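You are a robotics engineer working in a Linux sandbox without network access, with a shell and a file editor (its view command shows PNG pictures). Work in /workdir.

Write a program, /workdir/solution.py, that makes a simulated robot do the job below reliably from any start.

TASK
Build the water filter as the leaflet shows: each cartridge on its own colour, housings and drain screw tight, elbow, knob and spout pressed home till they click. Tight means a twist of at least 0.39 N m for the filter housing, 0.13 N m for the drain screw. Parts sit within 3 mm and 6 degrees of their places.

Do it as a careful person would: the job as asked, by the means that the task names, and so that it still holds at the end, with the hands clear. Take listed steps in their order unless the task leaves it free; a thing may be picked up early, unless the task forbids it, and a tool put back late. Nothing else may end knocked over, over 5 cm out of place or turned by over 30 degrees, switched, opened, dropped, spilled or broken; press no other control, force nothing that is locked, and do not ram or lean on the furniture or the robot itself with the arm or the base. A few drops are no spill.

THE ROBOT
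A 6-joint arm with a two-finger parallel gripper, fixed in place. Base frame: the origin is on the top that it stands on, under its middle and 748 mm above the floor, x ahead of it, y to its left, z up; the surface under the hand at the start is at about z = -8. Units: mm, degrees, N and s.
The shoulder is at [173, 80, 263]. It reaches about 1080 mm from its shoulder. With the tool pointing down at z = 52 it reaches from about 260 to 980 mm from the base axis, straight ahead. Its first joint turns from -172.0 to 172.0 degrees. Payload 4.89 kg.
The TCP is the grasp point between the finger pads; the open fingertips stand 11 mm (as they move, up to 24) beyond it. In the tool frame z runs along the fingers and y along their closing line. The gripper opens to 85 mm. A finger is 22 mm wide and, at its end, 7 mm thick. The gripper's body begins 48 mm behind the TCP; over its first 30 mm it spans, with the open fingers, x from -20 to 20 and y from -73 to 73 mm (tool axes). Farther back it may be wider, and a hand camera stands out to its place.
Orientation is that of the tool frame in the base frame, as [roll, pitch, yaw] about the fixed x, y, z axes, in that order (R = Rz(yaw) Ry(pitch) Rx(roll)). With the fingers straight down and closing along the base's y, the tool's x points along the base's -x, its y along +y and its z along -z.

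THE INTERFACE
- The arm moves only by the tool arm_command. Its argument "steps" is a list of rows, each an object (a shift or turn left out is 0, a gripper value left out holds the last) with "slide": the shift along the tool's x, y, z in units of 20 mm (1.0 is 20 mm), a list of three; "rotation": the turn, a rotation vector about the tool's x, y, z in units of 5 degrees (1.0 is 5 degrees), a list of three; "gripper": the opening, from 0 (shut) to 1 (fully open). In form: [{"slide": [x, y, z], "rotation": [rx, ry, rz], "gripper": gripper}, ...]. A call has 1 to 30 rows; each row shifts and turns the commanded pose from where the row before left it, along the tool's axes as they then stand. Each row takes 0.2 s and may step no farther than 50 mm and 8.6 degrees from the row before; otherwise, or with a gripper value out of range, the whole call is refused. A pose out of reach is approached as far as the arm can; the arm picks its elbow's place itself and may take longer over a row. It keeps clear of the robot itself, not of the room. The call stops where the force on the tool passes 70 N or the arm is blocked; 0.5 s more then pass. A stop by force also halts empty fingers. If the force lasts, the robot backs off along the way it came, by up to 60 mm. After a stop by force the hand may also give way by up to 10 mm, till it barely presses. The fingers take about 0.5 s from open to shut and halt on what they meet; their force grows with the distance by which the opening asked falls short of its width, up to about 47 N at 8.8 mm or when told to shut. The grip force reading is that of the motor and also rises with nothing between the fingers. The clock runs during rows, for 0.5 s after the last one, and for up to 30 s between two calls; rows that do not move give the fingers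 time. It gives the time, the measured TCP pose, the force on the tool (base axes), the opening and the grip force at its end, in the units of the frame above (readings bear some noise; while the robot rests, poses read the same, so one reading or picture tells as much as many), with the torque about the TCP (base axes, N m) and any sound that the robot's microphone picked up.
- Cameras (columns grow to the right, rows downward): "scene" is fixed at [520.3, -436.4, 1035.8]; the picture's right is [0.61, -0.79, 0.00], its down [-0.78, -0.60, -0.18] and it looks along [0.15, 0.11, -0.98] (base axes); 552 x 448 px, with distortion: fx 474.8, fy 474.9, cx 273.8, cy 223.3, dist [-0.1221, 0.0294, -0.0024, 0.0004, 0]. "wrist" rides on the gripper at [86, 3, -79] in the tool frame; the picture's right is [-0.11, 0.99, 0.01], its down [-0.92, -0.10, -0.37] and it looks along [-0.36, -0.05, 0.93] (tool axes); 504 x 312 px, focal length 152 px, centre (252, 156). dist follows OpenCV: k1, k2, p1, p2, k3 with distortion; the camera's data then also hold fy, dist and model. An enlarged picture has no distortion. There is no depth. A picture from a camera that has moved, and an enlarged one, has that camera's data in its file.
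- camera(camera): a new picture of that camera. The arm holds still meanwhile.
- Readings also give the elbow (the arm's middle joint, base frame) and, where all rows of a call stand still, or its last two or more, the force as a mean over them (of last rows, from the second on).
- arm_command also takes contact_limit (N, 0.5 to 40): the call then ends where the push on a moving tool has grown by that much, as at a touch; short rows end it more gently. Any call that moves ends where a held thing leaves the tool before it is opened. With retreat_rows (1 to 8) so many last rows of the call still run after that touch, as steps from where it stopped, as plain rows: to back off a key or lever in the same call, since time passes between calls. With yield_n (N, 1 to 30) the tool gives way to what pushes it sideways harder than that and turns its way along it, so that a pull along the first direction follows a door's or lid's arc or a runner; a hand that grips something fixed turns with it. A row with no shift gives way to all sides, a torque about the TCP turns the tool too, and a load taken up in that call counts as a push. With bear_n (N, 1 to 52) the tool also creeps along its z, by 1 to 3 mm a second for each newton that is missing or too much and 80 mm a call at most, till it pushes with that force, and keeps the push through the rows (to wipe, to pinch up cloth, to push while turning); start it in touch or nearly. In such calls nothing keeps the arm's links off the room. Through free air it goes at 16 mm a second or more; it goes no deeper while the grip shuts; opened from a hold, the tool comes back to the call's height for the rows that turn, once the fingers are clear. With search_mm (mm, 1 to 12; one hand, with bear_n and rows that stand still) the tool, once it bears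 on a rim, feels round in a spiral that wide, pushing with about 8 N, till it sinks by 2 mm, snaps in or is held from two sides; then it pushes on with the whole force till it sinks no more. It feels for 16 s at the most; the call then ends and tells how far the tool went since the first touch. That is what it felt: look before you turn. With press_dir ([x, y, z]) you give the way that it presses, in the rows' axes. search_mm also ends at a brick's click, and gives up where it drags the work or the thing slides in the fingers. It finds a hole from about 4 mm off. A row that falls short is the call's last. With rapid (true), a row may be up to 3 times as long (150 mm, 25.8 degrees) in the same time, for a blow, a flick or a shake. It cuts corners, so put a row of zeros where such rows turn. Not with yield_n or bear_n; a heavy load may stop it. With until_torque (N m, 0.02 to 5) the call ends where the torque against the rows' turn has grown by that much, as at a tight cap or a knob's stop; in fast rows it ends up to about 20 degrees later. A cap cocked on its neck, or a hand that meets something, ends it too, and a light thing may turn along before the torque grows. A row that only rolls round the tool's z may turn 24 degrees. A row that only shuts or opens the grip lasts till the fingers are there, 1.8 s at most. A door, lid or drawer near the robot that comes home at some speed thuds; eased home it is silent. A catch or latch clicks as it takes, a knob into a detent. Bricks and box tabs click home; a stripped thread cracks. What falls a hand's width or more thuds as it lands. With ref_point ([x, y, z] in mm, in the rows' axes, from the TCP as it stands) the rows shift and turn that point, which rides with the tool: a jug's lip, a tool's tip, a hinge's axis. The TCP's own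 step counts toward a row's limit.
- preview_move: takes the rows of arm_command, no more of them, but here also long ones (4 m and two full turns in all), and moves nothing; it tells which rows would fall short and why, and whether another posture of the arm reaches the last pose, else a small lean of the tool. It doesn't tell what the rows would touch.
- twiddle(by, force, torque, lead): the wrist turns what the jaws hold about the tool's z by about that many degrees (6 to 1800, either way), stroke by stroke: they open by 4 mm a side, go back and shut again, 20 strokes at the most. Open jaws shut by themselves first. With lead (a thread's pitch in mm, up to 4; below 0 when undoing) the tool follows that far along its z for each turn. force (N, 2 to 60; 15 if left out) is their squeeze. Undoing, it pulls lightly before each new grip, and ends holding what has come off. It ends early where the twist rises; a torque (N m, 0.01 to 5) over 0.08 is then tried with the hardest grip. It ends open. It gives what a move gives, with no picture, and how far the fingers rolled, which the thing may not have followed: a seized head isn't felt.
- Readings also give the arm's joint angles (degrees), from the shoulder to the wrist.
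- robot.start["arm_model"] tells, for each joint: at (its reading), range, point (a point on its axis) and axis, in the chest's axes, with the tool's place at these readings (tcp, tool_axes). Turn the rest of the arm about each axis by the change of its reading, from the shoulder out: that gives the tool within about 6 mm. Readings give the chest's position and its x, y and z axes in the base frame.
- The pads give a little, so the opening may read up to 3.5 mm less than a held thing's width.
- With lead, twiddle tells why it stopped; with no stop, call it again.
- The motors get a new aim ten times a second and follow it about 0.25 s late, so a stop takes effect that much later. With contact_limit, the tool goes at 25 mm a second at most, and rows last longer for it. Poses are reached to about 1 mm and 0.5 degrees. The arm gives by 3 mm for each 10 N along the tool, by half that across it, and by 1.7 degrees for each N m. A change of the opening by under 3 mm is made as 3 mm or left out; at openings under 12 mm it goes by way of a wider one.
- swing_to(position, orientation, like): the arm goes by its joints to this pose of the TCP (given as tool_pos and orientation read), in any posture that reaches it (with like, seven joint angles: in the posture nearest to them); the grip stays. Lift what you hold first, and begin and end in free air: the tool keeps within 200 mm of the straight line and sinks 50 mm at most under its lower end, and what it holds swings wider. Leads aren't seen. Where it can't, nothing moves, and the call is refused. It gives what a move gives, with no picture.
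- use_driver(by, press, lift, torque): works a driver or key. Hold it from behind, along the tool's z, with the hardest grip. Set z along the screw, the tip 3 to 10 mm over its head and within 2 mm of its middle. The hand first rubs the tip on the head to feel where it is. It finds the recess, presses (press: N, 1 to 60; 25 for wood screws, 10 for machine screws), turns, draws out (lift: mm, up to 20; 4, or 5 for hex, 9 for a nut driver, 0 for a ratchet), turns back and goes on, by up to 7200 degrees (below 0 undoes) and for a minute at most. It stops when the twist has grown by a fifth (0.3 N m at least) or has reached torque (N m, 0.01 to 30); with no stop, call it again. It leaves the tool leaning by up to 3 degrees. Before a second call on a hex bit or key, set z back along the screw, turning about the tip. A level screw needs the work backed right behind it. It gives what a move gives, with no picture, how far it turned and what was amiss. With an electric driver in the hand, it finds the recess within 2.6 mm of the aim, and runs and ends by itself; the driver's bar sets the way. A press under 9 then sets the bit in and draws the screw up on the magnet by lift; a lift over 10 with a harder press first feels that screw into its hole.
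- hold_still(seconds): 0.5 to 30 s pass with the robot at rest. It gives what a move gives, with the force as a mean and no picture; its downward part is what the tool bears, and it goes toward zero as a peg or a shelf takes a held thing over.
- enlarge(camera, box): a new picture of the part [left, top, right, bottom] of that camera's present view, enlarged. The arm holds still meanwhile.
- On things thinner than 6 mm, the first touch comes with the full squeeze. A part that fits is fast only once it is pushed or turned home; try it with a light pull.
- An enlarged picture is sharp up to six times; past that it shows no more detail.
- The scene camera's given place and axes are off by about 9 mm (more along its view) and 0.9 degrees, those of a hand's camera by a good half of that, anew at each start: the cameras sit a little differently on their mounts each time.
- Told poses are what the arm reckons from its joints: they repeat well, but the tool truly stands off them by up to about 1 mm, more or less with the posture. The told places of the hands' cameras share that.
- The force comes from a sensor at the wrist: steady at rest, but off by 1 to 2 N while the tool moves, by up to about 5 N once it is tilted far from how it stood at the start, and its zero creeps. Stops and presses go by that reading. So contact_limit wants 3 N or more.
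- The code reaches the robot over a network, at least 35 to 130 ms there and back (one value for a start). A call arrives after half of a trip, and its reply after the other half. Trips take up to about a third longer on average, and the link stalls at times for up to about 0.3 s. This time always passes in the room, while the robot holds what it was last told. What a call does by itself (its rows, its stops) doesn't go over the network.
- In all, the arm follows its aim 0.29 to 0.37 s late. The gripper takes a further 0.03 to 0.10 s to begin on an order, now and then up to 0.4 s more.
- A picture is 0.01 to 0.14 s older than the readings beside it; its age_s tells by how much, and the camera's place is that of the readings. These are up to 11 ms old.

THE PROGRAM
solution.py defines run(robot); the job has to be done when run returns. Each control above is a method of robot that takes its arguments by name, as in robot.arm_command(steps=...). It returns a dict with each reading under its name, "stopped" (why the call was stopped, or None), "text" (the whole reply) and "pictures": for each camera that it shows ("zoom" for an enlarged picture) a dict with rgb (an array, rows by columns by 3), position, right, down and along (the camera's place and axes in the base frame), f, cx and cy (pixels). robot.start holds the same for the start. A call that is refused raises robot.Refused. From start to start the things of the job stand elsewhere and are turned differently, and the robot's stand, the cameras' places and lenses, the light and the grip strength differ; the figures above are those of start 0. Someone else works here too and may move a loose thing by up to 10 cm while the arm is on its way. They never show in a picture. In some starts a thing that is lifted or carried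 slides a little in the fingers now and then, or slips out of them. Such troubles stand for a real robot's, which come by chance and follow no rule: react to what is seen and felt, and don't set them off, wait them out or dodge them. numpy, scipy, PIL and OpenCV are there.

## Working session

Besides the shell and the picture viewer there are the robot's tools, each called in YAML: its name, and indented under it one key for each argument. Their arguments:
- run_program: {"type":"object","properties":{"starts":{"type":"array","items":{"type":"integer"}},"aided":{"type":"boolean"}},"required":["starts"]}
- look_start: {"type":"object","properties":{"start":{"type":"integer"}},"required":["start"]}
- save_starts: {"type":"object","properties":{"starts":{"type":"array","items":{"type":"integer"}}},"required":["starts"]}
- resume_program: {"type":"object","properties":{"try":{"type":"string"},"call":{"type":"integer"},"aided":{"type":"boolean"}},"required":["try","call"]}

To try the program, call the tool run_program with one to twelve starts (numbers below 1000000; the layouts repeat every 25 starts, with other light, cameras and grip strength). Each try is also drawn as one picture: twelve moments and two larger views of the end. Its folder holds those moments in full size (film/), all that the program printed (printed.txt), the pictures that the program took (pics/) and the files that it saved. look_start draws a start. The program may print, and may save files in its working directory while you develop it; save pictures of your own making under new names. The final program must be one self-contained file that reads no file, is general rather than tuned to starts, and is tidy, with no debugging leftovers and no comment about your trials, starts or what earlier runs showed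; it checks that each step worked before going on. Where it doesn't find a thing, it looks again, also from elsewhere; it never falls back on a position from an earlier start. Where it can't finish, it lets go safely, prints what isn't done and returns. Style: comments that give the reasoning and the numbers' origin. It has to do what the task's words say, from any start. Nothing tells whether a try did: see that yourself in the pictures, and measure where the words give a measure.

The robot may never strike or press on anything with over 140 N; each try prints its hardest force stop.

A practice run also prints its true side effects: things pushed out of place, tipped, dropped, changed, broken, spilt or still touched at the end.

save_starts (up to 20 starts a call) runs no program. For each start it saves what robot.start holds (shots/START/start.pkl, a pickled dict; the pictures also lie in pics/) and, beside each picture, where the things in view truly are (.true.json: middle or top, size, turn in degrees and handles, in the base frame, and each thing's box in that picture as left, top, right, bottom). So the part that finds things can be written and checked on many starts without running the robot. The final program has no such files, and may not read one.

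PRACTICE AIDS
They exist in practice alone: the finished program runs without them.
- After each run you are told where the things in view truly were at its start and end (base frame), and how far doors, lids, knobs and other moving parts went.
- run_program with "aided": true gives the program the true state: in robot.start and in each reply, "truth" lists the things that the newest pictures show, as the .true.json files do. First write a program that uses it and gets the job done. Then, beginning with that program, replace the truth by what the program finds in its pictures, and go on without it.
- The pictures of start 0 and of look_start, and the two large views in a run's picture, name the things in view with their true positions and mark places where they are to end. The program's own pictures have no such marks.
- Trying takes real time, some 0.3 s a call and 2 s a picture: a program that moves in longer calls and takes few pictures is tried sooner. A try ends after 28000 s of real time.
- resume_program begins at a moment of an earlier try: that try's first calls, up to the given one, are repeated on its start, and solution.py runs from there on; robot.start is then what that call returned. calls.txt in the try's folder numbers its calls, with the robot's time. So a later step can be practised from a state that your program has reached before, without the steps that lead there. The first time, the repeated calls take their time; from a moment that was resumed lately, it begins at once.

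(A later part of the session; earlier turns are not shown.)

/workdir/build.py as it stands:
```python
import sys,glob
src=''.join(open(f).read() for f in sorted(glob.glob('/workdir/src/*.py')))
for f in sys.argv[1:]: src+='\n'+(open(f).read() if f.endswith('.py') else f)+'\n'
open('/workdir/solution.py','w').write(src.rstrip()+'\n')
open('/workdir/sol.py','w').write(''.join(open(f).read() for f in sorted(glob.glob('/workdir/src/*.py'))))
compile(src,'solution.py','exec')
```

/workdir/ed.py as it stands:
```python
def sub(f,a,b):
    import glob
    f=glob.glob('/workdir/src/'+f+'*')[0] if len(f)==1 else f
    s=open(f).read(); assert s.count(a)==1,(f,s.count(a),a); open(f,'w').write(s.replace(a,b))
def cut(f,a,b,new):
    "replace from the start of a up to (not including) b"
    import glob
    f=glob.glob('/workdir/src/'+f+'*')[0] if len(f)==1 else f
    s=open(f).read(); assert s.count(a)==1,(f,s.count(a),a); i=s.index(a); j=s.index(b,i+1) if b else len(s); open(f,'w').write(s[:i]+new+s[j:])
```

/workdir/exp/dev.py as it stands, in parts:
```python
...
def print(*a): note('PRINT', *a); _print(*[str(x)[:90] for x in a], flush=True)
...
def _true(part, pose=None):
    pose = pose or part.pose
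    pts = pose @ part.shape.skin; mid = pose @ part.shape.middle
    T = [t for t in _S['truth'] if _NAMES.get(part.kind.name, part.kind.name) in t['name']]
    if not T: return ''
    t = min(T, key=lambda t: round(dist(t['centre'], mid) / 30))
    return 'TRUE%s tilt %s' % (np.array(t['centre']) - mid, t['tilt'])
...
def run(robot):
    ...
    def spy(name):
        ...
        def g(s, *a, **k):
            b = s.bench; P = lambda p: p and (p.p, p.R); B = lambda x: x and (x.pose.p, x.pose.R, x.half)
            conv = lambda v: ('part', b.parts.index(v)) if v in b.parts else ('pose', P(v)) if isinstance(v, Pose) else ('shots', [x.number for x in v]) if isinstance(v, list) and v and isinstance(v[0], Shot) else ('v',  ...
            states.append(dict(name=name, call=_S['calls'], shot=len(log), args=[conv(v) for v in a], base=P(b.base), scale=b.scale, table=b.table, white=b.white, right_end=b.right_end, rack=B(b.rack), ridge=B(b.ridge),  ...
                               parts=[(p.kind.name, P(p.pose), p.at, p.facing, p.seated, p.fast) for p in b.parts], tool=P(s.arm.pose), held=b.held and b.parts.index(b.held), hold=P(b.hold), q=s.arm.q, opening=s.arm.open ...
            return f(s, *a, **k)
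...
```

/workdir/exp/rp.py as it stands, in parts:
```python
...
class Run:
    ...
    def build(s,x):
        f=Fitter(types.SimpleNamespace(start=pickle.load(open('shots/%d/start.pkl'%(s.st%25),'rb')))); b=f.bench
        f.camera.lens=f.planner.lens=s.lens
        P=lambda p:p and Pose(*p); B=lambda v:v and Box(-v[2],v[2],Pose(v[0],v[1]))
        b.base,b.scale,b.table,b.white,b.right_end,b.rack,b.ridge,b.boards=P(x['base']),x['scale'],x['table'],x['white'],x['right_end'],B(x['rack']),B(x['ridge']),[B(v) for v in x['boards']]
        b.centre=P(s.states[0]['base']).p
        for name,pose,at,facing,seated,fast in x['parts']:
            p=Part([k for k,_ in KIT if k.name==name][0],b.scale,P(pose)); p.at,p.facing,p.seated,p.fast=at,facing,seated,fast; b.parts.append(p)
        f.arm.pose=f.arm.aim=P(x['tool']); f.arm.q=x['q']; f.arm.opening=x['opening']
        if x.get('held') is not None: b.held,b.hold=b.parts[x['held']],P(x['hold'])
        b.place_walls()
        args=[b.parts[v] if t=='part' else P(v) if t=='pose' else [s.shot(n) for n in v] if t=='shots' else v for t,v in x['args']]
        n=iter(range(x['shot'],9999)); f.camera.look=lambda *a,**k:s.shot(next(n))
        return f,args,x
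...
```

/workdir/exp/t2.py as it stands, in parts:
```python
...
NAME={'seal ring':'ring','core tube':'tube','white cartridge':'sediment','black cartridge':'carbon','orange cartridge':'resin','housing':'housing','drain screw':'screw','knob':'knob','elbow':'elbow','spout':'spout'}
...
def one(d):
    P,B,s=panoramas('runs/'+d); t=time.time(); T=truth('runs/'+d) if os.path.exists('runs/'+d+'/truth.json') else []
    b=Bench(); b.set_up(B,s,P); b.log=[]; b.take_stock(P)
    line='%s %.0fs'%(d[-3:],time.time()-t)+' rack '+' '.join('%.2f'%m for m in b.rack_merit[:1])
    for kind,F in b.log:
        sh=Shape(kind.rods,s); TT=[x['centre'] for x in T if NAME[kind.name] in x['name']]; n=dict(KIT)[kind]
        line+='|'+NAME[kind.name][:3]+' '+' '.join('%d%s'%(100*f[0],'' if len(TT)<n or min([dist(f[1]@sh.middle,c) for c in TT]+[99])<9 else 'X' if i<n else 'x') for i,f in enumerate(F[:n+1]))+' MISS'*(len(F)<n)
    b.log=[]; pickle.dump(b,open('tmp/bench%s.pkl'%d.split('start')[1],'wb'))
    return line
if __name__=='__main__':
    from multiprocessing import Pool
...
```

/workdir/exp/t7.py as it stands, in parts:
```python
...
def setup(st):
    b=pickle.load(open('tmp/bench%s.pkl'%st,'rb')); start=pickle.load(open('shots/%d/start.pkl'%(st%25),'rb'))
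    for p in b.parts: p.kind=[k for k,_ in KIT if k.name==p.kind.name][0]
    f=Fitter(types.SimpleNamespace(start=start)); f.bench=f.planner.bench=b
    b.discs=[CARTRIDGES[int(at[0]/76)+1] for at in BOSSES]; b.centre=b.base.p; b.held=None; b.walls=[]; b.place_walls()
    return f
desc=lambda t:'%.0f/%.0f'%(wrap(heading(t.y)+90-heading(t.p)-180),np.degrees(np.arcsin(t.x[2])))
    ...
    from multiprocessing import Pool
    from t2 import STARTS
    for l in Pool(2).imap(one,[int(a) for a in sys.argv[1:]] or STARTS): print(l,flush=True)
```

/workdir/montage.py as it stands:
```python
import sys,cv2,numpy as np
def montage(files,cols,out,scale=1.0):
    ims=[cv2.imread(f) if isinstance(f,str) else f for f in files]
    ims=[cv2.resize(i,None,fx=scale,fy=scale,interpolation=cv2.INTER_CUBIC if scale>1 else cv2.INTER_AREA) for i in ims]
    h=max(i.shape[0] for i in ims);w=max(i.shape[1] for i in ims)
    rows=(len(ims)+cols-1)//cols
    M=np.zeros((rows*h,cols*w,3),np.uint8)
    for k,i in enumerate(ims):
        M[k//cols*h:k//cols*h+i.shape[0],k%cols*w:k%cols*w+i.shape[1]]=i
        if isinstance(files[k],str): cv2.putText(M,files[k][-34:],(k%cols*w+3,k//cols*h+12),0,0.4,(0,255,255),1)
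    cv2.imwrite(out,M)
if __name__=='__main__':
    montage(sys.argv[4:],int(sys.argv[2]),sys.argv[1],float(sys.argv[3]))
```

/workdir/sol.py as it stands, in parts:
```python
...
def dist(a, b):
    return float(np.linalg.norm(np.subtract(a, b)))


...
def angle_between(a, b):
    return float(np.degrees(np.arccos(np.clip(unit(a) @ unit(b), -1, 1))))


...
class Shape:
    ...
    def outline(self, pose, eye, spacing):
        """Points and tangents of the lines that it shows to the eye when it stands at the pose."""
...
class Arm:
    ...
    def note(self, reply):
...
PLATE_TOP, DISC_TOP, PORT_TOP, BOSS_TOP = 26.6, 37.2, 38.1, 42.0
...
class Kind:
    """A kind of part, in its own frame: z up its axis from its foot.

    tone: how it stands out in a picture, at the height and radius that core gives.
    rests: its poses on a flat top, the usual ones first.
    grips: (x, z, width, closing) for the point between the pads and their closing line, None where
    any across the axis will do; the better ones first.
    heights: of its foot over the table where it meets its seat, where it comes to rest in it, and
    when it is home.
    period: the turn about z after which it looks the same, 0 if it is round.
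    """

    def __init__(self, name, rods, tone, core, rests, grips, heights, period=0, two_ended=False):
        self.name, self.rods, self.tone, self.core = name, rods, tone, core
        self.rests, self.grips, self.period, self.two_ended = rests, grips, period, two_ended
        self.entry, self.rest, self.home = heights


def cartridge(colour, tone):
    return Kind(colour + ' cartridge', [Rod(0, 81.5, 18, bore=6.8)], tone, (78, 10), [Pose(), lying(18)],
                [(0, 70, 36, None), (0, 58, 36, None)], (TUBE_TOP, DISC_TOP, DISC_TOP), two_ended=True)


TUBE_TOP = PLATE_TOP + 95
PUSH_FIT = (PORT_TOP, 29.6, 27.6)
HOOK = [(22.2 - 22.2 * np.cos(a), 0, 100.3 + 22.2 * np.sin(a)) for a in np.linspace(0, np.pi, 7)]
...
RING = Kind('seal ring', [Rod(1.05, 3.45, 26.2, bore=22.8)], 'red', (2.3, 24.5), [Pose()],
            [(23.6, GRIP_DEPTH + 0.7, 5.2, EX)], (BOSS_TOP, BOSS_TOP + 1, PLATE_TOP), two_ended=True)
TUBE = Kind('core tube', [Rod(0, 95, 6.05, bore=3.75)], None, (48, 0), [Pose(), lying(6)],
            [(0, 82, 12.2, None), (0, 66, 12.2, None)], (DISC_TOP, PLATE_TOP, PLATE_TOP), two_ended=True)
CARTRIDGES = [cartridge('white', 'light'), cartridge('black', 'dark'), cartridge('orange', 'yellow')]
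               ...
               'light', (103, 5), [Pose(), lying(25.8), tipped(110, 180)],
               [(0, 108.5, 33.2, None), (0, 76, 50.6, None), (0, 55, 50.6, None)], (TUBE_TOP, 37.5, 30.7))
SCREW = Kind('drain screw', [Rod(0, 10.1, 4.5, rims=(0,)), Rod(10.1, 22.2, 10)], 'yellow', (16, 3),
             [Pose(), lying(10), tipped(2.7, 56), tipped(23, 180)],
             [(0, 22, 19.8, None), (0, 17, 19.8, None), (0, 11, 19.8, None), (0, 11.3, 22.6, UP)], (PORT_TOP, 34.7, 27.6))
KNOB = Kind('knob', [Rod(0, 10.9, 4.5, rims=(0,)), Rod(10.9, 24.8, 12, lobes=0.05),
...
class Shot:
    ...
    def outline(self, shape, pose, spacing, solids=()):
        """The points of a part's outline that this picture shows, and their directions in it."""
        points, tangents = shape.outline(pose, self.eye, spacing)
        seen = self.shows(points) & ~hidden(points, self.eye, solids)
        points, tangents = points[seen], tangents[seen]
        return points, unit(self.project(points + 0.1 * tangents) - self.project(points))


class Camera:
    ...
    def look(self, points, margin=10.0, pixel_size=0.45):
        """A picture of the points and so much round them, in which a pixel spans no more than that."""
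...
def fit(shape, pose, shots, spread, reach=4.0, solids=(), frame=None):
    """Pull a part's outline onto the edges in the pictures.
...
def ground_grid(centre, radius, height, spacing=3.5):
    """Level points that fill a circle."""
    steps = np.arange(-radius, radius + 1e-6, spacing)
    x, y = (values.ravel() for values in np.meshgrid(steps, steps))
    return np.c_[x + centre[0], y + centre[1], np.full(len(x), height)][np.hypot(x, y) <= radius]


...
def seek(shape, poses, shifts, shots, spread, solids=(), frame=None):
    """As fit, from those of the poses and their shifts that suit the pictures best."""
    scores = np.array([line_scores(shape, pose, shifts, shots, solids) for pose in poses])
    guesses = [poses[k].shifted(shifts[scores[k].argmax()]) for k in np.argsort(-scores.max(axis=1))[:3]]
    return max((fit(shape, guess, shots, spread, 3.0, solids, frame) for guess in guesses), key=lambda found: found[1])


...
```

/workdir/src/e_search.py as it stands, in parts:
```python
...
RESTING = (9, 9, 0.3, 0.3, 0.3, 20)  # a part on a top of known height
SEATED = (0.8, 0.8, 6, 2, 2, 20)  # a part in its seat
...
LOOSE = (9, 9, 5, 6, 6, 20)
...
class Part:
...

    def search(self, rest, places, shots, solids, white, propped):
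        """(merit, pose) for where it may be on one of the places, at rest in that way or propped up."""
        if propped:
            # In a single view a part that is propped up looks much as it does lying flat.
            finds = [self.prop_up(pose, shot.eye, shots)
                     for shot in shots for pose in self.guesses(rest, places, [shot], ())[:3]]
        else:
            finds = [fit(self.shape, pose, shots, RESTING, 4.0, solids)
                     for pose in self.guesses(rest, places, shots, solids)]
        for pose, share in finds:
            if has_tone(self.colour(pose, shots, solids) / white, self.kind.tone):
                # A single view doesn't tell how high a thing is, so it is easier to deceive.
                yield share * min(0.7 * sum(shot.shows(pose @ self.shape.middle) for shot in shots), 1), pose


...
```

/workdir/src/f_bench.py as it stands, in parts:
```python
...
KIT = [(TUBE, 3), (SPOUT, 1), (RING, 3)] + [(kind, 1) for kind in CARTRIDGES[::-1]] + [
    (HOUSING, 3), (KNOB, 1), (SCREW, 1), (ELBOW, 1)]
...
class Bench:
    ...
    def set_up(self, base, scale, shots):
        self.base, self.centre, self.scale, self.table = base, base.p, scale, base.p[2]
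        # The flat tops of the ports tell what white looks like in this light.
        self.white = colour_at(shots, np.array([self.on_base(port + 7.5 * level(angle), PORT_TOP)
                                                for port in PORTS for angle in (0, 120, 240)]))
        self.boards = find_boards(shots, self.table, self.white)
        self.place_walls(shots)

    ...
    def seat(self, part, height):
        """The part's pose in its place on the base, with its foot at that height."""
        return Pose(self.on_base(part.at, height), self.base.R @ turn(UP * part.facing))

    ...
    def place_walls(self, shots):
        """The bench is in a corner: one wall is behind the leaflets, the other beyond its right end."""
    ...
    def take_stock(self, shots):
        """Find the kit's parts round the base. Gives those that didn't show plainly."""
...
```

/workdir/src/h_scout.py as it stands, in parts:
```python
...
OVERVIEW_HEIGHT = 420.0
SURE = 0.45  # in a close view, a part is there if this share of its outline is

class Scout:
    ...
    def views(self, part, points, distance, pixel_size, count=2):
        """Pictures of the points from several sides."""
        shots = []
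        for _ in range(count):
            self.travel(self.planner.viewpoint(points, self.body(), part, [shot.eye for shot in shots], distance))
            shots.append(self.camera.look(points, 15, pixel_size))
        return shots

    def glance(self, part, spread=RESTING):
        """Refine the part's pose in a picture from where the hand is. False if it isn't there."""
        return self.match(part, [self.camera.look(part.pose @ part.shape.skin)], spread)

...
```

```bash
cd /workdir && cat > exp/s1.py <<'E'
"per part kind: the down/searched/proud lines of runs"
import sys,glob,re,collections,os
out=collections.defaultdict(list)
for d in sorted(sum((glob.glob('runs/'+a) for a in sys.argv[1].split(',')),[])):
    f=d+'/notes.txt' if os.path.exists(d+'/notes.txt') else d+'/printed.txt'
    kind=None
    for l in open(f):
        m=re.search(r'PART \d+ (.*) \S+$',l)
        if m: kind=m.group(1).split()[-1]; out[kind].append(d.split('start')[1]+':'); continue
        if not kind: continue
        m=re.search(r' (down|searched|borne) \[([^]]*)\] \[([^]]*)\]',l)
        if m: v=m.group(2).split(); out[kind][-1]+=' %s%.1f'%(m.group(1)[0],float(v[2]))
        m=re.search(r' proud (\S+)',l)
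        if m: out[kind][-1]+=' p'+m.group(1)
        if 'HEARD' in l: out[kind][-1]+=' '+l.split()[-1]
        if 'tamped' in l: out[kind][-1]+=' T'
for k,v in out.items():
    if len(sys.argv)<3 or k in sys.argv[2:]: print(k.upper(),' | '.join(v),'\n')
E
python3 exp/s1.py '018*,020*'
```

```text
RING 0: d-0.5 | 0: d-0.6 | 0: d-0.1 | 201: d-1.4 | 201: d-2.4 | 201: d-1.6 | 202: d-0.8 p1.0 | 202: d-0.3 p1.0 | 202: d-1.8 p0.7 | 203: d-1.9 p0.4 | 203: d-1.4 p0.4 | 203: d-1.6 p0.5 | 204: d-0.8 p0.9 | 204: d-1.1 p0.8 | 204: d-0.4 p0.9 | 205: d-1.0 p0.9 | 205: d-0.5 p0.6 | 205: d-0.7 p0.3 | 206: d-0.6 p1.2 | 206: d-1.3 p10.8 T p2.4 T p3.3 T p-0.4 | 206: d-0.9 p1.0 | 207: d-1.7 p1.0 | 207: | 208: d-1.1 p4.9 T p-0.6 | 208: d-0.9 p3.6 T p10.5 T p9.0 T p0.2 | 208: d-0.8 p0.9 | 209: d-1.3 p0.2 | 209: d-0.9 p-0.3 | 209: d-1.0 p0.2 

TUBE 0: d0.8 | 0: d10.8 s0.4 | 0: d10.6 s0.9 | 201: d-1.3 | 201: d0.4 | 201: d1.7 | 202: d0.3 p1.4 | 202: d9.7 s0.9 p0.7 | 202: d0.8 p-0.4 | 203: d-0.0 p0.1 | 203: d13.9 s13.9 d11.1 s0.0 p0.6 | 203: d-1.7 p0.1 | 204: d8.9 s-0.0 p1.4 | 204: d0.5 p2.1 | 204: d-0.0 p2.3 | 205: d0.2 p0.3 | 205: d-0.0 p0.7 | 205: d-0.1 p2.8 | 206: d-0.0 p0.6 | 206: d0.2 p1.0 | 206: d-0.0 p1.9 | 208: d-0.4 p2.1 | 208: d0.3 p0.6 | 208: d0.2 p0.8 | 209: d-0.1 p1.1 | 209: d-0.3 p0.9 | 209: d0.2 p0.9 

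CARTRIDGE 0: d5.0 s1.1 | 0: d1.1 | 0: d1.1 | 201: d4.5 s1.7 | 201: d5.5 s1.3 | 201: d4.3 s0.7 | 202: d0.9 p2.3 | 202: d4.6 s0.8 p0.9 | 202: d4.8 s1.2 p2.7 | 203: d1.1 p2.9 | 203: d1.2 p0.5 | 203: d1.3 p2.1 | 204: d1.2 p2.5 | 204: d1.1 p0.8 | 204: d1.3 p2.8 | 205: d1.2 p2.4 | 205: d1.4 p1.5 | 205: d1.2 p2.9 | 206: d1.7 p2.2 | 206: d1.8 p1.0 | 206: d0.9 p3.0 | 208: d0.9 p2.4 | 208: d1.0 p0.9 | 208: d-0.0 p1.4 | 209: d0.7 p1.9 | 209: d0.9 p0.8 | 209: d1.1 p2.8 

HOUSING 0: d1.2 | 0: d1.4 | 0: d1.2 | 201: d-1.3 | 201: d-0.4 | 201: d1.6 thud thud | 202: d6.1 s6.1 d3.6 s3.6 thud d34.6 s29.2 d18.3 s13.5 d13.3 s11.2 d11.4 s9.6 d12.5 s9.2 d9.4 s10.0 d12.6 s8.1 d8.1 s9.3 d9.6 s4.9 d4.5 s3.9 d10.3 s7.3 d6.7 s4.2 d4.7 s3.3 d10.7 s6.0 d6.2 s5.7 | 203: d1.4 p9.8 p2.5 | 203: d0.6 p9.6 p1.9 | 203: d0.6 p9.4 p2.2 | 204: d4.4 s5.2 d7.8 s4.8 d4.8 s4.6 d4.6 s4.3 d4.2 s4.5 d1.9 p10.7 p0.4 | 204: d3.3 s2.6 thud | 205: d0.8 p9.5 p1.0 | 205: d1.0 p8.5 p1.8 | 205: d0.4 p10.2 p1.4 | 206: d7.0 s2.2 p10.1 p1.1 | 206: d1.8 p8.9 p2.4 | 206: d0.6 p8.8 p2.0 | 208: d4.1 s0.2 p9.6 p1.2 | 208: d3.2 s3.7 d3.4 s3.6 d3.6 s3.6 d3.4 s3.5 d0.5 p9.3 p1.5 | 208: d1.0 p10.0 p0.5 | 209: d5.0 s6.4 d95.9 s96.2 d95.9 s97.1 d3.1 s3.0 p9.5 p0.2 | 209: d4.9 s4.6 d4.7 s4.7 d5.0 s4.8 d5.0 s5.2 d3.3 s2.9 d4.1 s3.8 d3.7 s3.6 d3.5 s3.3 d4.1 s3.7 d3.0 s2.6 d2.9 s2.3 d3.8 s3.3 d3.7 s3.4 d3.8 s3.0 p9.3 p2.0 | 209: d4.0 s4.4 d4.3 s4.3 d4.4 s3.8 d7.1 s3.0 d3.0 s2.8 d4.0 s3.6 d3.9 s3.8 d3.9 s3.7 d4.0 s3.7 d2.7 s2.6 p9.6 p0.5 

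SCREW 0: d-1.1 | 203: d1.8 p7.9 p-0.0 | 205: | 206: d0.3 p8.1 p0.7 | 208: d1.5 p8.8 p-0.6 | 209: d0.6 p8.1 p0.4 

ELBOW 0: d-1.0 snap | 203: | 206: d7.9 s-0.8 d8.5 s-0.1 p1.5 snap p-0.1 | 208: d-0.4 d-0.5 d-0.6 p1.3 snap p-0.1 | 209: d8.2 s-0.5 d-0.8 p1.2 snap p-0.1 

KNOB 0: d5.7 s-2.4 snap | 206: d-2.2 p-0.0 snap p0.1 | 208: d7.2 snap s-1.9 p-0.7 p-0.6 | 209: d-1.2 p1.1 snap p-0.4 

SPOUT 0: d-0.5 d-0.6 snap | 206: d9.1 s-0.4 p2.7 snap p-5.7 | 208: | 209: d-0.5 p3.3 snap p0.9 
```

```bash
cd /workdir && export OMP_NUM_THREADS=1 OPENBLAS_NUM_THREADS=1 && grep -c "base sought" runs/02*/printed.txt runs/018*/printed.txt; grep -h -B3 -A2 "base sought" runs/020*/printed.txt | cut -c1-150 | head -60
python3 - <<'E'
from ed import *
sub('exp/dev.py',"right_end=b.right_end,","walls=[B(x) for x in b.walls], centre=b.centre,")
sub('exp/rp.py',"b.base,b.scale,b.table,b.white,b.right_end,b.rack,b.ridge,b.boards=P(x['base']),x['scale'],x['table'],x['white'],x['right_end'],","b.base,b.scale,b.table,b.white,b.walls,b.rack,b.ridge,b.boards=P(x['base']),x['scale'],x['table'],x['white'],[B(v) for v in x.get('walls',[])],")
sub('exp/rp.py',"        b.place_walls()\n","")
sub('exp/t7.py'," b.walls=[]; b.place_walls()","")
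sub('exp/t7.py',"from t2 import STARTS","STARTS=list(range(200,212))+[214,215,217,222]")
cut('exp/t2.py',"    b=Bench()","if __name__","""    import sol; L=[]; sol.note=lambda *a:L.append(a)
    b=Bench(); b.set_up(B,s,P); D=b.take_stock(P)
    line='%s %.0fs'%(d[-3:],time.time()-t)+' walls %d'%len(b.walls)+' rack '+' '.join('%.2f'%m for m in b.rack_merit[:1])
    for kind,n in KIT:
        F=[a for a in L if a[1]==kind.name]; TT=[x['centre'] for x in T if NAME[kind.name] in x['name']]
        line+='|'+NAME[kind.name][:3]+' '+' '.join('%s%s'%(f[2][2:],'' if len(TT)<n or min([dist(f[3],c) for c in TT]+[99])<9 else 'X') for f in F)+' MISS'*(len(F)<n)
    pickle.dump(b,open('tmp/bench%s.pkl'%d.split('start')[1],'wb'))
    return line+' doubt %s'%[p.kind.name for p in D]
""")
E
python3 build.py exp/dev.py && time python3 exp/t2.py
```

```text
runs/020_start202/printed.txt:3
runs/020_start203/printed.txt:10
runs/020_start204/printed.txt:0
runs/020_start205/printed.txt:0
runs/020_start206/printed.txt:0
runs/020_start207/printed.txt:0
runs/020_start208/printed.txt:0
runs/020_start209/printed.txt:2
runs/018_start0/printed.txt:0
runs/018_start201/printed.txt:0
524 #351   in hand 0.56 0.44 aside 2.9 [0.9 0.  0.8] [-0.1  1.4 -0.3] TRUE[ 1.   0.9 -2.3] tilt 0 TRUE[ 0.4 -0.2 -2.5] tilt 0
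524 #352   base 0.06 [-0.5 -1.8  0. ] 1.35 [ 688.7 -344.2   -6.4]
528 #353     HEARD thud
532 #358   base sought 0.39 [-45.6 -15.5   0. ] 10.80 [ 643.6 -357.9   -6.4]
541 #361   in hand 0.39 0.54 aside 10.2 [-0.6 -0.2 -8. ] [ 0.2 -2.9  0.8] TRUE[ 0.6  0.2 -1.6] tilt 1 TRUE[ 4.8  4.9 -6.5] tilt 1
541 #362   base 0.38 [-0.6  1.   0. ] 0.49 [ 643.  -356.9   -6.4]
--
742 #456   searched [-8.2 -4.6  9.3] [-0.7 -0.7 -0.4]
747 #459   in hand 0.56 0.55 aside 2.5 [-1.2 -0.3  2.6] [0.2 0.5 1.1] TRUE[ 0.8 -1.2 -3.8] tilt 3 TRUE[ 0.8 -2.4 -1.1] tilt 3
747 #460   base 0.33 [-1.4  0.8  0. ] 0.18 [ 649.8 -357.1   -6.4]
753 #466   base sought 0.40 [-0.4 -0.2  0. ] 0.45 [ 650.8 -358.1   -6.4]
housing: it won't go into its seat
764 #470   in hand 0.36 0.67 aside 5.3 [ 0.3 -0.1 -3.8] [ 0.1 -2.1  0.5] TRUE[ 0.7  0.1 -6.8] tilt 5 TRUE[-0.4  2.4 -9.6] tilt 5
--
951 #600   searched [ -1.8 -14.6   3.9] [-1.7  0.5 -2. ]
957 #604   in hand 0.54 0.65 aside 2.1 [-1.  -0.4 -1. ] [ 0.2  0.5 -1. ] TRUE[ 0.8 -0.6  1.3] tilt 2 TRUE[ 1.  -0.3 -0.1] tilt 2
957 #605   base 0.17 [ 3.9 -4.   0. ] 0.85 [ 656.4 -364.    -6.4]
962 #611   base sought 0.34 [ 3.8 -8.5  0. ] 0.31 [ 656.3 -368.5   -6.4]
970 #615   in hand 0.33 0.63 aside 7.5 [3.2 0.3 2.6] [-0.2  3.7  1.2] TRUE[ 1.3  0.4 -4.3] tilt 4 TRUE[ 1.3  0.  -0.2] tilt 4
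970 #616   base 0.49 [ 2.2 -3.   0. ] 0.82 [ 658.6 -371.5   -6.4]
--
1034 #556   match elbow 1 0.86 [-0.  -0.1 -0. ] 0.1 TRUE[-2.  -1.3 -0.7] tilt 90
elbow: something is in the way
1042 #562   base 0.00 [0. 0. 0.] 0.00 [ 691.3 -192.7   -1.7]
1050 #569   base sought 0.49 [ 0.1  0.2 -0. ] 0.02 [ 691.4 -192.5   -1.7]
1062 #575   match spout 2 0.71 [ 0.  -0.   0.9] 0.2 
1067 #578     STOP stopped in row 8: the force on the tool passed its limit at 70 N (the readings are from after the stop); the commanded pose is now 
elbow: stopped in row 8: the force on the tool passed its limit at 70 N (the readings are from after the stop); the commanded pose is now the measured
1071 #582   base 0.00 [0. 0. 0.] 0.00 [ 691.4 -192.5   -1.7]
1078 #588   base sought 0.57 [-0.2  0.2  0. ] 0.12 [ 691.1 -192.3   -1.7]
1091 #592   match knob 2 0.77 [-0.  -0.7 -0.3] 0.8 TRUE[-0.7  0.2 -1.1] tilt 0
1099 #596   match elbow 2 0.83 [ 0.2 -0.4 -0.6] 0.2 TRUE[-2.2 -0.9 -0.1] tilt 90
--
1105 #597     STOP stopped in row 21: the force on the tool passed its limit at 70 N (the readings are from after the stop); the commanded pose is now
elbow: stopped in row 21: the force on the tool passed its limit at 70 N (the readings are from after the stop); the commanded pose is now the measure
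1109 #601   base 0.00 [0. 0. 0.] 0.00 [ 691.1 -192.3   -1.7]
1116 #607   base sought 0.55 [0.2 0.1 0. ] 0.05 [ 691.3 -192.2   -1.7]
1130 #612   match spout 2 0.63 [ 0.5 -0.5 -0.6] 0.1 
1136 #616   match knob 2 0.85 [0.1 0.1 0.2] 0.3 TRUE[-0.8  0.1 -1.3] tilt 0
--
1149 #622   match elbow 1 0.86 [-0.2  0.1 -0.1] 0.0 TRUE[-1.9 -1.  -0.4] tilt 90
elbow: something is in the way
1158 #628   base 0.00 [0. 0. 0.] 0.00 [ 691.3 -192.2   -1.7]
1166 #635   base sought 0.50 [ 0.2 -0.1 -0. ] 0.17 [ 691.5 -192.3   -1.7]
1178 #641   match spout 2 0.67 [-0.3  0.3  0.1] 0.0 
1183 #644     STOP stopped in row 8: the force on the tool passed its limit at 70 N (the readings are from after the stop); the commanded pose is now 
elbow: stopped in row 8: the force on the tool passed its limit at 70 N (the readings are from after the stop); the commanded pose is now the measured
1187 #648   base 0.00 [0. 0. 0.] 0.00 [ 691.5 -192.3   -1.7]
1194 #654   base sought 0.50 [-0.1 -0.3 -0. ] 0.03 [ 691.4 -192.7   -1.7]
1206 #658   match knob 2 0.75 [-0.2  0.3 -0.3] 0.6 TRUE[-0.6 -0.2 -1. ] tilt 0
1211 #662   match elbow 2 0.81 [ 0.1  0.2 -0.2] 0.0 TRUE[-1.9 -1.2 -0.2] tilt 90
--
1216 #664   match elbow 1 0.85 [0.2 0.2 0. ] 0.0 TRUE[-2.1 -1.4 -0.2] tilt 90
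elbow: something is in the way
1223 #670   base 0.00 [0. 0. 0.] 0.00 [ 691.4 -192.7   -1.7]
1231 #676   base sought 0.57 [-0.1  0.4  0. ] 0.10 [ 691.3 -192.3   -1.7]
1243 #681   match spout 2 0.62 [ 0.1 -0.2 -0. ] 0.1 
1249 #685   match knob 2 0.71 [-0.   0.1  0.6] 0.3 TRUE[-0.5 -0.3 -1.5] tilt 0
1251 #686     STOP stopped in row 4: the force on the tool passed its limit at 100 N (the readings are from after the stop); the commanded pose is now
elbow: stopped in row 4: the force on the tool passed its limit at 100 N (the readings are from after the stop); the commanded pose is now the measure
200 34s walls 2 rack 0.40|tub 42 42 41|spo 51|rin 80 79 73|res 79|car 89|sed 80|hou 59 55 49|kno 59|scr 61|elb 54 doubt []
201 26s walls 2 rack 0.49|tub 53 52 51|spo 56|rin 81 80 79|res 91|car 91|sed 73|hou 56 52 51|kno 66|scr 68|elb 51 doubt []
202 30s walls 2 rack 0.49|tub 49 47 46|spo 63|rin 86 84 79|res 86|car 87|sed 86|hou 66 61 58|kno 46|scr 80|elb 49 doubt []
203 25s walls 2 rack 0.45|tub 58 53 46|spo 49|rin 91 86 86|res 71|car 90|sed 80|hou 50 50 49|kno 54|scr 69|elb 50 doubt []
204 72s walls 2 rack 0.44|tub 51 43 33|spo 58|rin 78 77 75|res 82|car 90|sed 77|hou 50 50 44|kno 63|scr 68|elb 35 doubt ['housing', 'elbow']
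205 26s walls 2 rack 0.46|tub 56 48 47|spo 52|rin 80 78 78|res 92|car 84|sed 82|hou 61 57 52|kno 58|scr 78|elb 50 doubt []
206 30s walls 2 rack 0.47|tub 47 45 44|spo 59|rin 89 87 86|res 88|car 84|sed 73|hou 60 58 56|kno 63|scr 60|elb 52 doubt []
207 26s walls 2 rack 0.53|tub 62 60 58|spo 62|rin 88 87 84|res 89|car 90|sed 85|hou 60 60 33|kno 68|scr 78|elb 54 doubt ['housing']
208 24s walls 2 rack 0.45|tub 51 48 41|spo 46|rin 81 81 75|res 89|car 88|sed 73|hou 58 56 52|kno 65|scr 71|elb 49 doubt []
209 24s walls 2 rack 0.46|tub 54 47 46|spo 58|rin 81 79 77|res 94|car 90|sed 76|hou 54 49 49|kno 69|scr 57|elb 53 doubt []
210 37s walls 2 rack 0.50|tub 57 52 50|spo 60|rin 81 80 78|res 90|car 90|sed 87|hou 55 52 44|kno 58|scr 59|elb 41 doubt ['housing', 'elbow']
211 26s walls 2 rack 0.46|tub 53 46 44|spo 45|rin 88 84 83|res 93|car 88|sed 64|hou 57 57 57|kno 64|scr 76|elb 50 doubt []
214 42s walls 2 rack 0.47|tub 60 50 39|spo 49|rin 81 79 71|res 93|car 87|sed 74|hou 50 48 46|kno 48|scr 66|elb 32 doubt ['elbow']
215 27s walls 2 rack 0.48|tub 58 54 48|spo 57|rin 84 83 82|res 87|car 83|sed 61|hou 56 54 38|kno 59|scr 66|elb 55 doubt ['housing']
217 24s walls 2 rack 0.52|tub 59 58 49|spo 52|rin 74 73 66|res 92|car 92|sed 83|hou 54 52 48|kno 56|scr 61|elb 45 doubt []
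222 34s walls 2 rack 0.54|tub 60 56 46|spo 54|rin 84 83 83|res 91|car 86|sed 80|hou 59 53 51|kno 43|scr 63|elb 54 doubt ['knob']
real	4m30.122s
user	8m29.952s
sys	0m1.156s
```

```bash
cd /workdir && export OMP_NUM_THREADS=1 OPENBLAS_NUM_THREADS=1 && cat > exp/r1.py <<'E'
"replay all match/sight_base/sight_hold calls of runs; print shares by kind"
from rp import *
import collections
for name in sys.argv[1:]:
    R=Run(name); out=collections.defaultdict(list)
    for x in R.states:
        if x['name'] not in ('match','sight_base','sight_hold'): continue
        try: f,args,_=R.build(x)
        except Exception as e: print('skip',x['name'],e); continue
        L=[]; sol.note=lambda *a:L.append(a)
        f.views=None
        try: getattr(f,x['name'])(*args)
        except Exception as e: L.append(('ERR',str(e)))
        for a in L:
            if a[0]=='  match': out[a[1].split()[-1]+' '+{RESTING:'rest',SEATED:'seated',LOOSE:'loose'}.get(args[2],'grip')].append(a[3][2:]+('r' if any('rival' in b[0] for b in L) else ''))
            elif a[0].startswith('  base'): out['base'].append(a[0].split()[-1][2:])
            elif a[0].startswith('  in hand'): out['hand '+f.bench.held.kind.name.split()[-1]].append('/'.join(v[2:] for v in a[0].split()[2:4]))
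            elif a[0]=='ERR': out['ERR'].append(x['name']+a[1][:30])
    for k in sorted(out): print(name,k,' '.join(out[k]))
E
python3 exp/r1.py 018_start0 018_start201 2>&1 | cut -c1-220
```

```text
018_start0 ERR matchScout.match() takes 4 position
018_start0 cartridge grip 89 84r 90 69 90 88
018_start0 cartridge rest 87 91 87
018_start0 elbow grip 86 84 77
018_start0 elbow rest 88 76
018_start0 housing grip 60 57 61 56 56 59 61 66r 59
018_start0 housing rest 50 61 59 63 58 61
018_start0 knob grip 58 74 72
018_start0 knob rest 70 71
018_start0 ring grip 92 90 92 89 91 90
018_start0 ring rest 96 96 96
018_start0 screw grip 55 76 72
018_start0 screw rest 78 81
018_start0 spout grip 57 64 67 62 75
018_start0 spout rest 76 69 68r
018_start0 tube grip 89 57 81 59 92 65
018_start0 tube rest 55 52 55
018_start201 ERR matchScout.match() takes 4 position matchScout.match() takes 4 position matchScout.match() takes 4 position matchScout.match() takes 4 position matchScout.match() takes 4 position matchScout.match() take
018_start201 cartridge grip 89 80 90 73 90 80
018_start201 cartridge rest 89 91 76
018_start201 housing grip 56 61 57 51 62 57 62 65 55 60r 48r
018_start201 housing rest 50 55r 51 61 58 57 64 46
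018_start201 ring grip 94 87 90 91 92 92
018_start201 ring rest 95 95 95
018_start201 tube grip 59 65 62r 60 57 60r
018_start201 tube rest 64 67 63
```

```bash
cd /workdir && sed -n '605,614p' runs/020_start206/calls.txt | cut -c1-200; cat > solution.py <<'E'
import numpy as np
from scipy.spatial.transform import Rotation
def run(robot):
    r=robot.start
    def show(t,r): print(t,r['tool_pos'],r['orientation'],r['contact_force'],r['wrist_torque'],r['grip_width'],r.get('heard'),r['stopped'],flush=True)
    def R(): return Rotation.from_euler('xyz',r['orientation'],degrees=True).as_matrix()
    show('start',r); snapped=False
    for f in (10,25,40,52,52):
        r=robot.arm_command(steps=[{}]*4,bear_n=f,press_dir=(-R()[2]).tolist(),yield_n=2); show(f,r)
        if r.get('heard'): snapped=True; break
    for k in range(0 if snapped else 3):
        r=robot.arm_command(steps=[{'slide':(-R()[2]*1.5/20).tolist()}]); show('more',r)
        if r.get('heard'): snapped=True; break
    r=robot.arm_command(steps=[{}]*4,bear_n=20,press_dir=(-R()[2]).tolist(),yield_n=2); show('unload',r)
    ref=R().T@(np.array([537.9,-152.1,60])-r['tool_pos'])
    for k in range(6):
        r=robot.arm_command(steps=[{'rotation':(-R()[2]*2/5).tolist()}],ref_point=ref.tolist()); show('twist',r)
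    r=robot.arm_command(steps=[{}]*4,bear_n=1,press_dir=(-R()[2]).tolist(),yield_n=2); show('unload',r)
    for k in range(5):
        r=robot.arm_command(steps=[{'slide':(R()[2]*1.5/20).tolist()}]); show('pull',r)
E
```

```text
605 1004.2 s enlarge
606 1005.3 s arm_command
607 1006.1 s arm_command
608 1007.0 s arm_command
609 1008.7 s arm_command
610 1010.2 s arm_command
611 1011.7 s arm_command
612 1013.0 s arm_command
613 1014.9 s arm_command
614 1015.0 s enlarge
```

resume_program:
  try: "020_start206"
  call: 611
  aided: true

```text
start 206: the program ran to its end; ended at 1030 s after 17 calls; force stops 0; side effects: wf elbow is still touched; picture: runs/021_start206/film.png
truly, at the start (base frame, mm): filter base middle [659.0, -181.0, 18.0], turned -36.0 degrees; seal ring middle [554.0, -277.0, 8.0], turned 165.0 degrees; core tube middle [868.0, -564.0, 54.0], turned 113.0 degrees; sediment cartridge middle [539.0, -383.0, 41.0], turned 67.0 degrees; seal ring middle [636.0, -328.0, 8.0], turned 160.0 degrees; core tube middle [909.0, -503.0, 54.0], turned -80.0 degrees; carbon cartridge middle [661.0, 107.0, 41.0], turned -113.0 degrees; seal ring middle [717.0, -373.0, 8.0], turned 144.0 degrees; core tube middle [949.0, -442.0, 54.0], turned -14.0 degrees; resin cartridge middle [558.0, 30.0, 42.0], turned -56.0 degrees; filter housing middle [380.0, -102.0, 23.0], turned -66.0 degrees; filter housing middle [501.0, -65.0, 23.0], turned 50.0 degrees; filter housing middle [737.0, -48.0, 23.0], turned 128.0 degrees; inlet elbow middle [823.0, -159.0, 2.0], turned -14.0 degrees; drain screw middle [456.0, -274.0, 7.0], turned -13.0 degrees; flow knob middle [784.0, -451.0, 8.0], turned -127.0 degrees
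truly, at the end (base frame, mm): filter base middle [660.0, -182.0, 18.0], turned -36.0 degrees; seal ring middle [604.0, -108.0, 27.0], turned -179.0 degrees; sediment cartridge middle [603.0, -109.0, 86.0], turned 85.0 degrees; seal ring middle [749.0, -212.0, 27.0], turned 170.0 degrees; carbon cartridge middle [677.0, -159.0, 86.0], turned -141.0 degrees; seal ring middle [676.0, -159.0, 27.0], turned 143.0 degrees; resin cartridge middle [748.0, -211.0, 86.0], turned -68.0 degrees; filter housing middle [604.0, -108.0, 95.0], turned -62.0 degrees; filter housing middle [676.0, -160.0, 95.0], turned -62.0 degrees; filter housing middle [749.0, -212.0, 95.0], turned 58.0 degrees; inlet elbow middle [530.0, -156.0, 46.0], turned 35.0 degrees; drain screw middle [596.0, -194.0, 40.0], turned 47.0 degrees; flow knob middle [784.0, -451.0, 8.0], turned -127.0 degrees; filter spout middle [984.0, -352.0, 73.0], turned 101.0 degrees; hub cap middle [417.0, 49.0, 0.0], turned 126.0 degrees; seal rest middle [633.0, -329.0, -1.0], turned -30.0 degrees
start [520.9, -141.0, 66.0] [-179.3, -50.7, -59.5] [0.5, 0.6, 2.1] [-0.13, -0.14, -0.02] 34.8 None None
10 [520.9, -140.8, 65.8] [-179.0, -51.1, -59.8] [0.1, 0.3, 10.6] [-0.21, -0.22, -0.05] 34.8 None None
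25 [520.7, -140.5, 65.6] [-178.6, -51.8, -60.3] [-1.5, 0.3, 23.4] [-0.38, -0.37, -0.07] 34.8 None None
40 [519.7, -140.3, 64.6] [-178.3, -53.0, -60.4] [-1.2, -1.2, 38.8] [-0.61, -0.66, -0.12] 34.8 None None
52 [520.5, -140.3, 62.9] [-179.4, -53.6, -59.1] [3.3, -2.4, 50.8] [-0.89, -0.55, 0.14] 34.8 snap None
unload [520.7, -140.5, 63.3] [-179.8, -52.3, -58.6] [0.9, 0.8, 19.8] [-0.51, -0.53, 0.09] 34.8 None None
twist [520.8, -140.3, 63.3] [-179.7, -52.3, -59.3] [1.3, -2.8, 19.1] [-0.37, -0.6, 0.89] 34.8 None None
twist [521.3, -140.1, 63.3] [-179.9, -52.1, -60.8] [0.7, -5.8, 19.8] [-0.4, -0.35, 1.19] 34.8 None None
twist [521.6, -139.3, 63.3] [-179.6, -52.0, -63.2] [-1.4, -5.6, 20.0] [-0.28, -0.49, 1.03] 34.8 None None
twist [522.2, -139.1, 62.7] [180.0, -51.9, -65.0] [1.1, -4.9, 19.4] [-0.35, -0.3, 0.89] 35.2 None None
twist [522.7, -138.7, 62.4] [179.8, -52.1, -67.0] [1.3, -4.5, 16.8] [-0.4, -0.25, 0.78] 35.2 None None
twist [523.3, -138.4, 62.3] [179.7, -51.9, -69.1] [1.3, -5.3, 17.9] [-0.28, -0.28, 0.72] 35.2 None None
unload [523.5, -138.5, 62.6] [179.3, -51.0, -69.3] [2.5, 1.0, -1.3] [-0.11, -0.22, 0.41] 35.2 None None
pull [523.6, -138.5, 62.7] [179.2, -50.7, -69.4] [3.2, 2.8, -3.2] [-0.05, -0.2, 0.32] 35.2 None None
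pull [523.7, -138.5, 62.8] [179.2, -50.6, -69.6] [4.0, 3.2, -5.8] [-0.02, -0.16, 0.19] 35.2 None None
pull [523.7, -138.5, 62.8] [179.0, -50.4, -69.5] [4.5, 2.8, -11.3] [0.07, -0.13, 0.18] 35.2 None None
pull [523.9, -138.6, 62.8] [178.9, -50.2, -69.7] [5.4, 3.6, -13.7] [0.08, -0.1, 0.04] 35.2 None None
pull [523.6, -139.4, 62.9] [178.8, -50.0, -69.5] [4.7, 0.9, -20.1] [0.09, -0.16, 0.09] 35.2 None None
```

```bash
cd /workdir
grep -h -B1 "HEARD snap" runs/018*/printed.txt runs/020*/printed.txt | cut -c1-110
python3 - <<'E'
from ed import *
# kinds: slack
sub('c','''    when it is home.
''','''    when it is home; then by how much it may seem to stand higher than that and still be in its seat.
''')
sub('c',"self.entry, self.rest, self.home = heights","self.entry, self.rest, self.home, self.slack = heights")
sub('c',"(TUBE_TOP, DISC_TOP, DISC_TOP), two","(TUBE_TOP, 38.1, 38.1, 3), two")
sub('c',"PUSH_FIT = (PORT_TOP, 29.6, 27.6)","PUSH_FIT = (PORT_TOP, 29.6, 27.6, 4)")
sub('c',"(BOSS_TOP, BOSS_TOP + 1, PLATE_TOP), two","(BOSS_TOP, BOSS_TOP + 1, PLATE_TOP, 3), two")
sub('c',"(DISC_TOP, PLATE_TOP, PLATE_TOP), two","(DISC_TOP, PLATE_TOP, PLATE_TOP, 5), two")
sub('c',"(TUBE_TOP, 37.5, 30.7))","(TUBE_TOP, 39.3, 31.5, 7))")
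sub('c',"(PORT_TOP, 34.7, 27.6))","(PORT_TOP, 35, 27.6, 4))")
sub('h',"SURE = 0.45  #","SURE = 0.4  #")
cut('h',"    def glance(","    def search(",'''    def glance(self, part, spread=RESTING, least=SURE):
        """Refine the part's pose from where the hand is. False if it isn't there, None if it can't be seen."""
        shot = self.camera.look(part.pose @ part.shape.skin)
        in_view = shot.outline(part.shape, part.pose, 3, self.bench.solids(part))[0]
        if len(in_view) < 0.35 * len(part.shape.outline(part.pose, shot.eye, 3)[0]):
            note('  hidden', part.kind.name)  # DEV
            return None
        return self.match(part, [shot], spread, least)

    def inspect(self, part):
        """The same, but more freely and from two sides."""
        return self.match(part, self.views(part, part.pose @ part.shape.skin, 230, 0.45), LOOSE, SURE)

    def match(self, part, shots, spread, least):
        solids = self.bench.solids(part)
        pose, share = fit(part.shape, part.pose, shots, spread, 5.0, solids)
        # A long part that has shifted along its axis still has its flanks in place, so look round too.
        other, rival = seek(part.shape, [part.pose], ground_grid((0, 0), 15, 0, 1.2), shots, spread, solids)
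        if rival > share + (0.05 if dist(other.p, pose.p) > 5 else 0.15):
            note('  rival %.2f %.2f' % (share, rival), other.p - pose.p)  # DEV
            pose, share = other, rival
        note('  match', part.kind.name, len(shots), '%.2f' % share, pose @ part.shape.middle - part.middle, '%.1f' % angle_between(pose.z, part.pose.z), _true(part, pose))  # DEV
        if share > least:
            part.pose = pose
        return bool(share > least)

''')
E
```

```text
968 #579   press 25 [ 617.2 -309.8   89. ] [-0.1  2.5 24.4] 
970 #580     HEARD snap
--
1030 #615   press 40 [ 733.9 -419.9   80.5] [-1.3  2.9 38.6] 
1032 #616     HEARD snap
--
1132 #676   press 40 [ 789.1 -470.   157. ] [ 0.1  1.1 39.2] 
1134 #677     HEARD snap
--
1066 #650   press 40 [ 537.8 -151.9   90.8] [-3.   2.9 40.7] 
1068 #651     HEARD snap
--
1124 #685   press 40 [ 668.8 -247.5   82.6] [-0.4  2.9 38.9] 
1125 #686     HEARD snap
--
1172 #719   match spout 1 0.63 [-2.1 -2.6 -0. ] 0.0 
1182 #724     HEARD snap
--
1395 #798   press 40 [ 721.5 -138.1   87.5] [-2.2 -0.1 39.7] 
1397 #799     HEARD snap
--
1430 #819   down [0.2 0.6 7.2] [-0.4 -1.7 -0.2] stopped in row 5: the force on the tool 
1434 #821     HEARD snap
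--
2525 #1310   press 10 [ 518.9 -169.9   82.2] [ 0.2 -0.3  8.7] 
2526 #1311     HEARD snap
--
2575 #1342   press 10 [ 602.  -293.3   74.8] [ 0.6 -0.6  9.8] 
2576 #1343     HEARD snap
--
2622 #1373   match spout 1 0.70 [-4.  -2.7 -0. ] 0.0 
2631 #1378     HEARD snap
```

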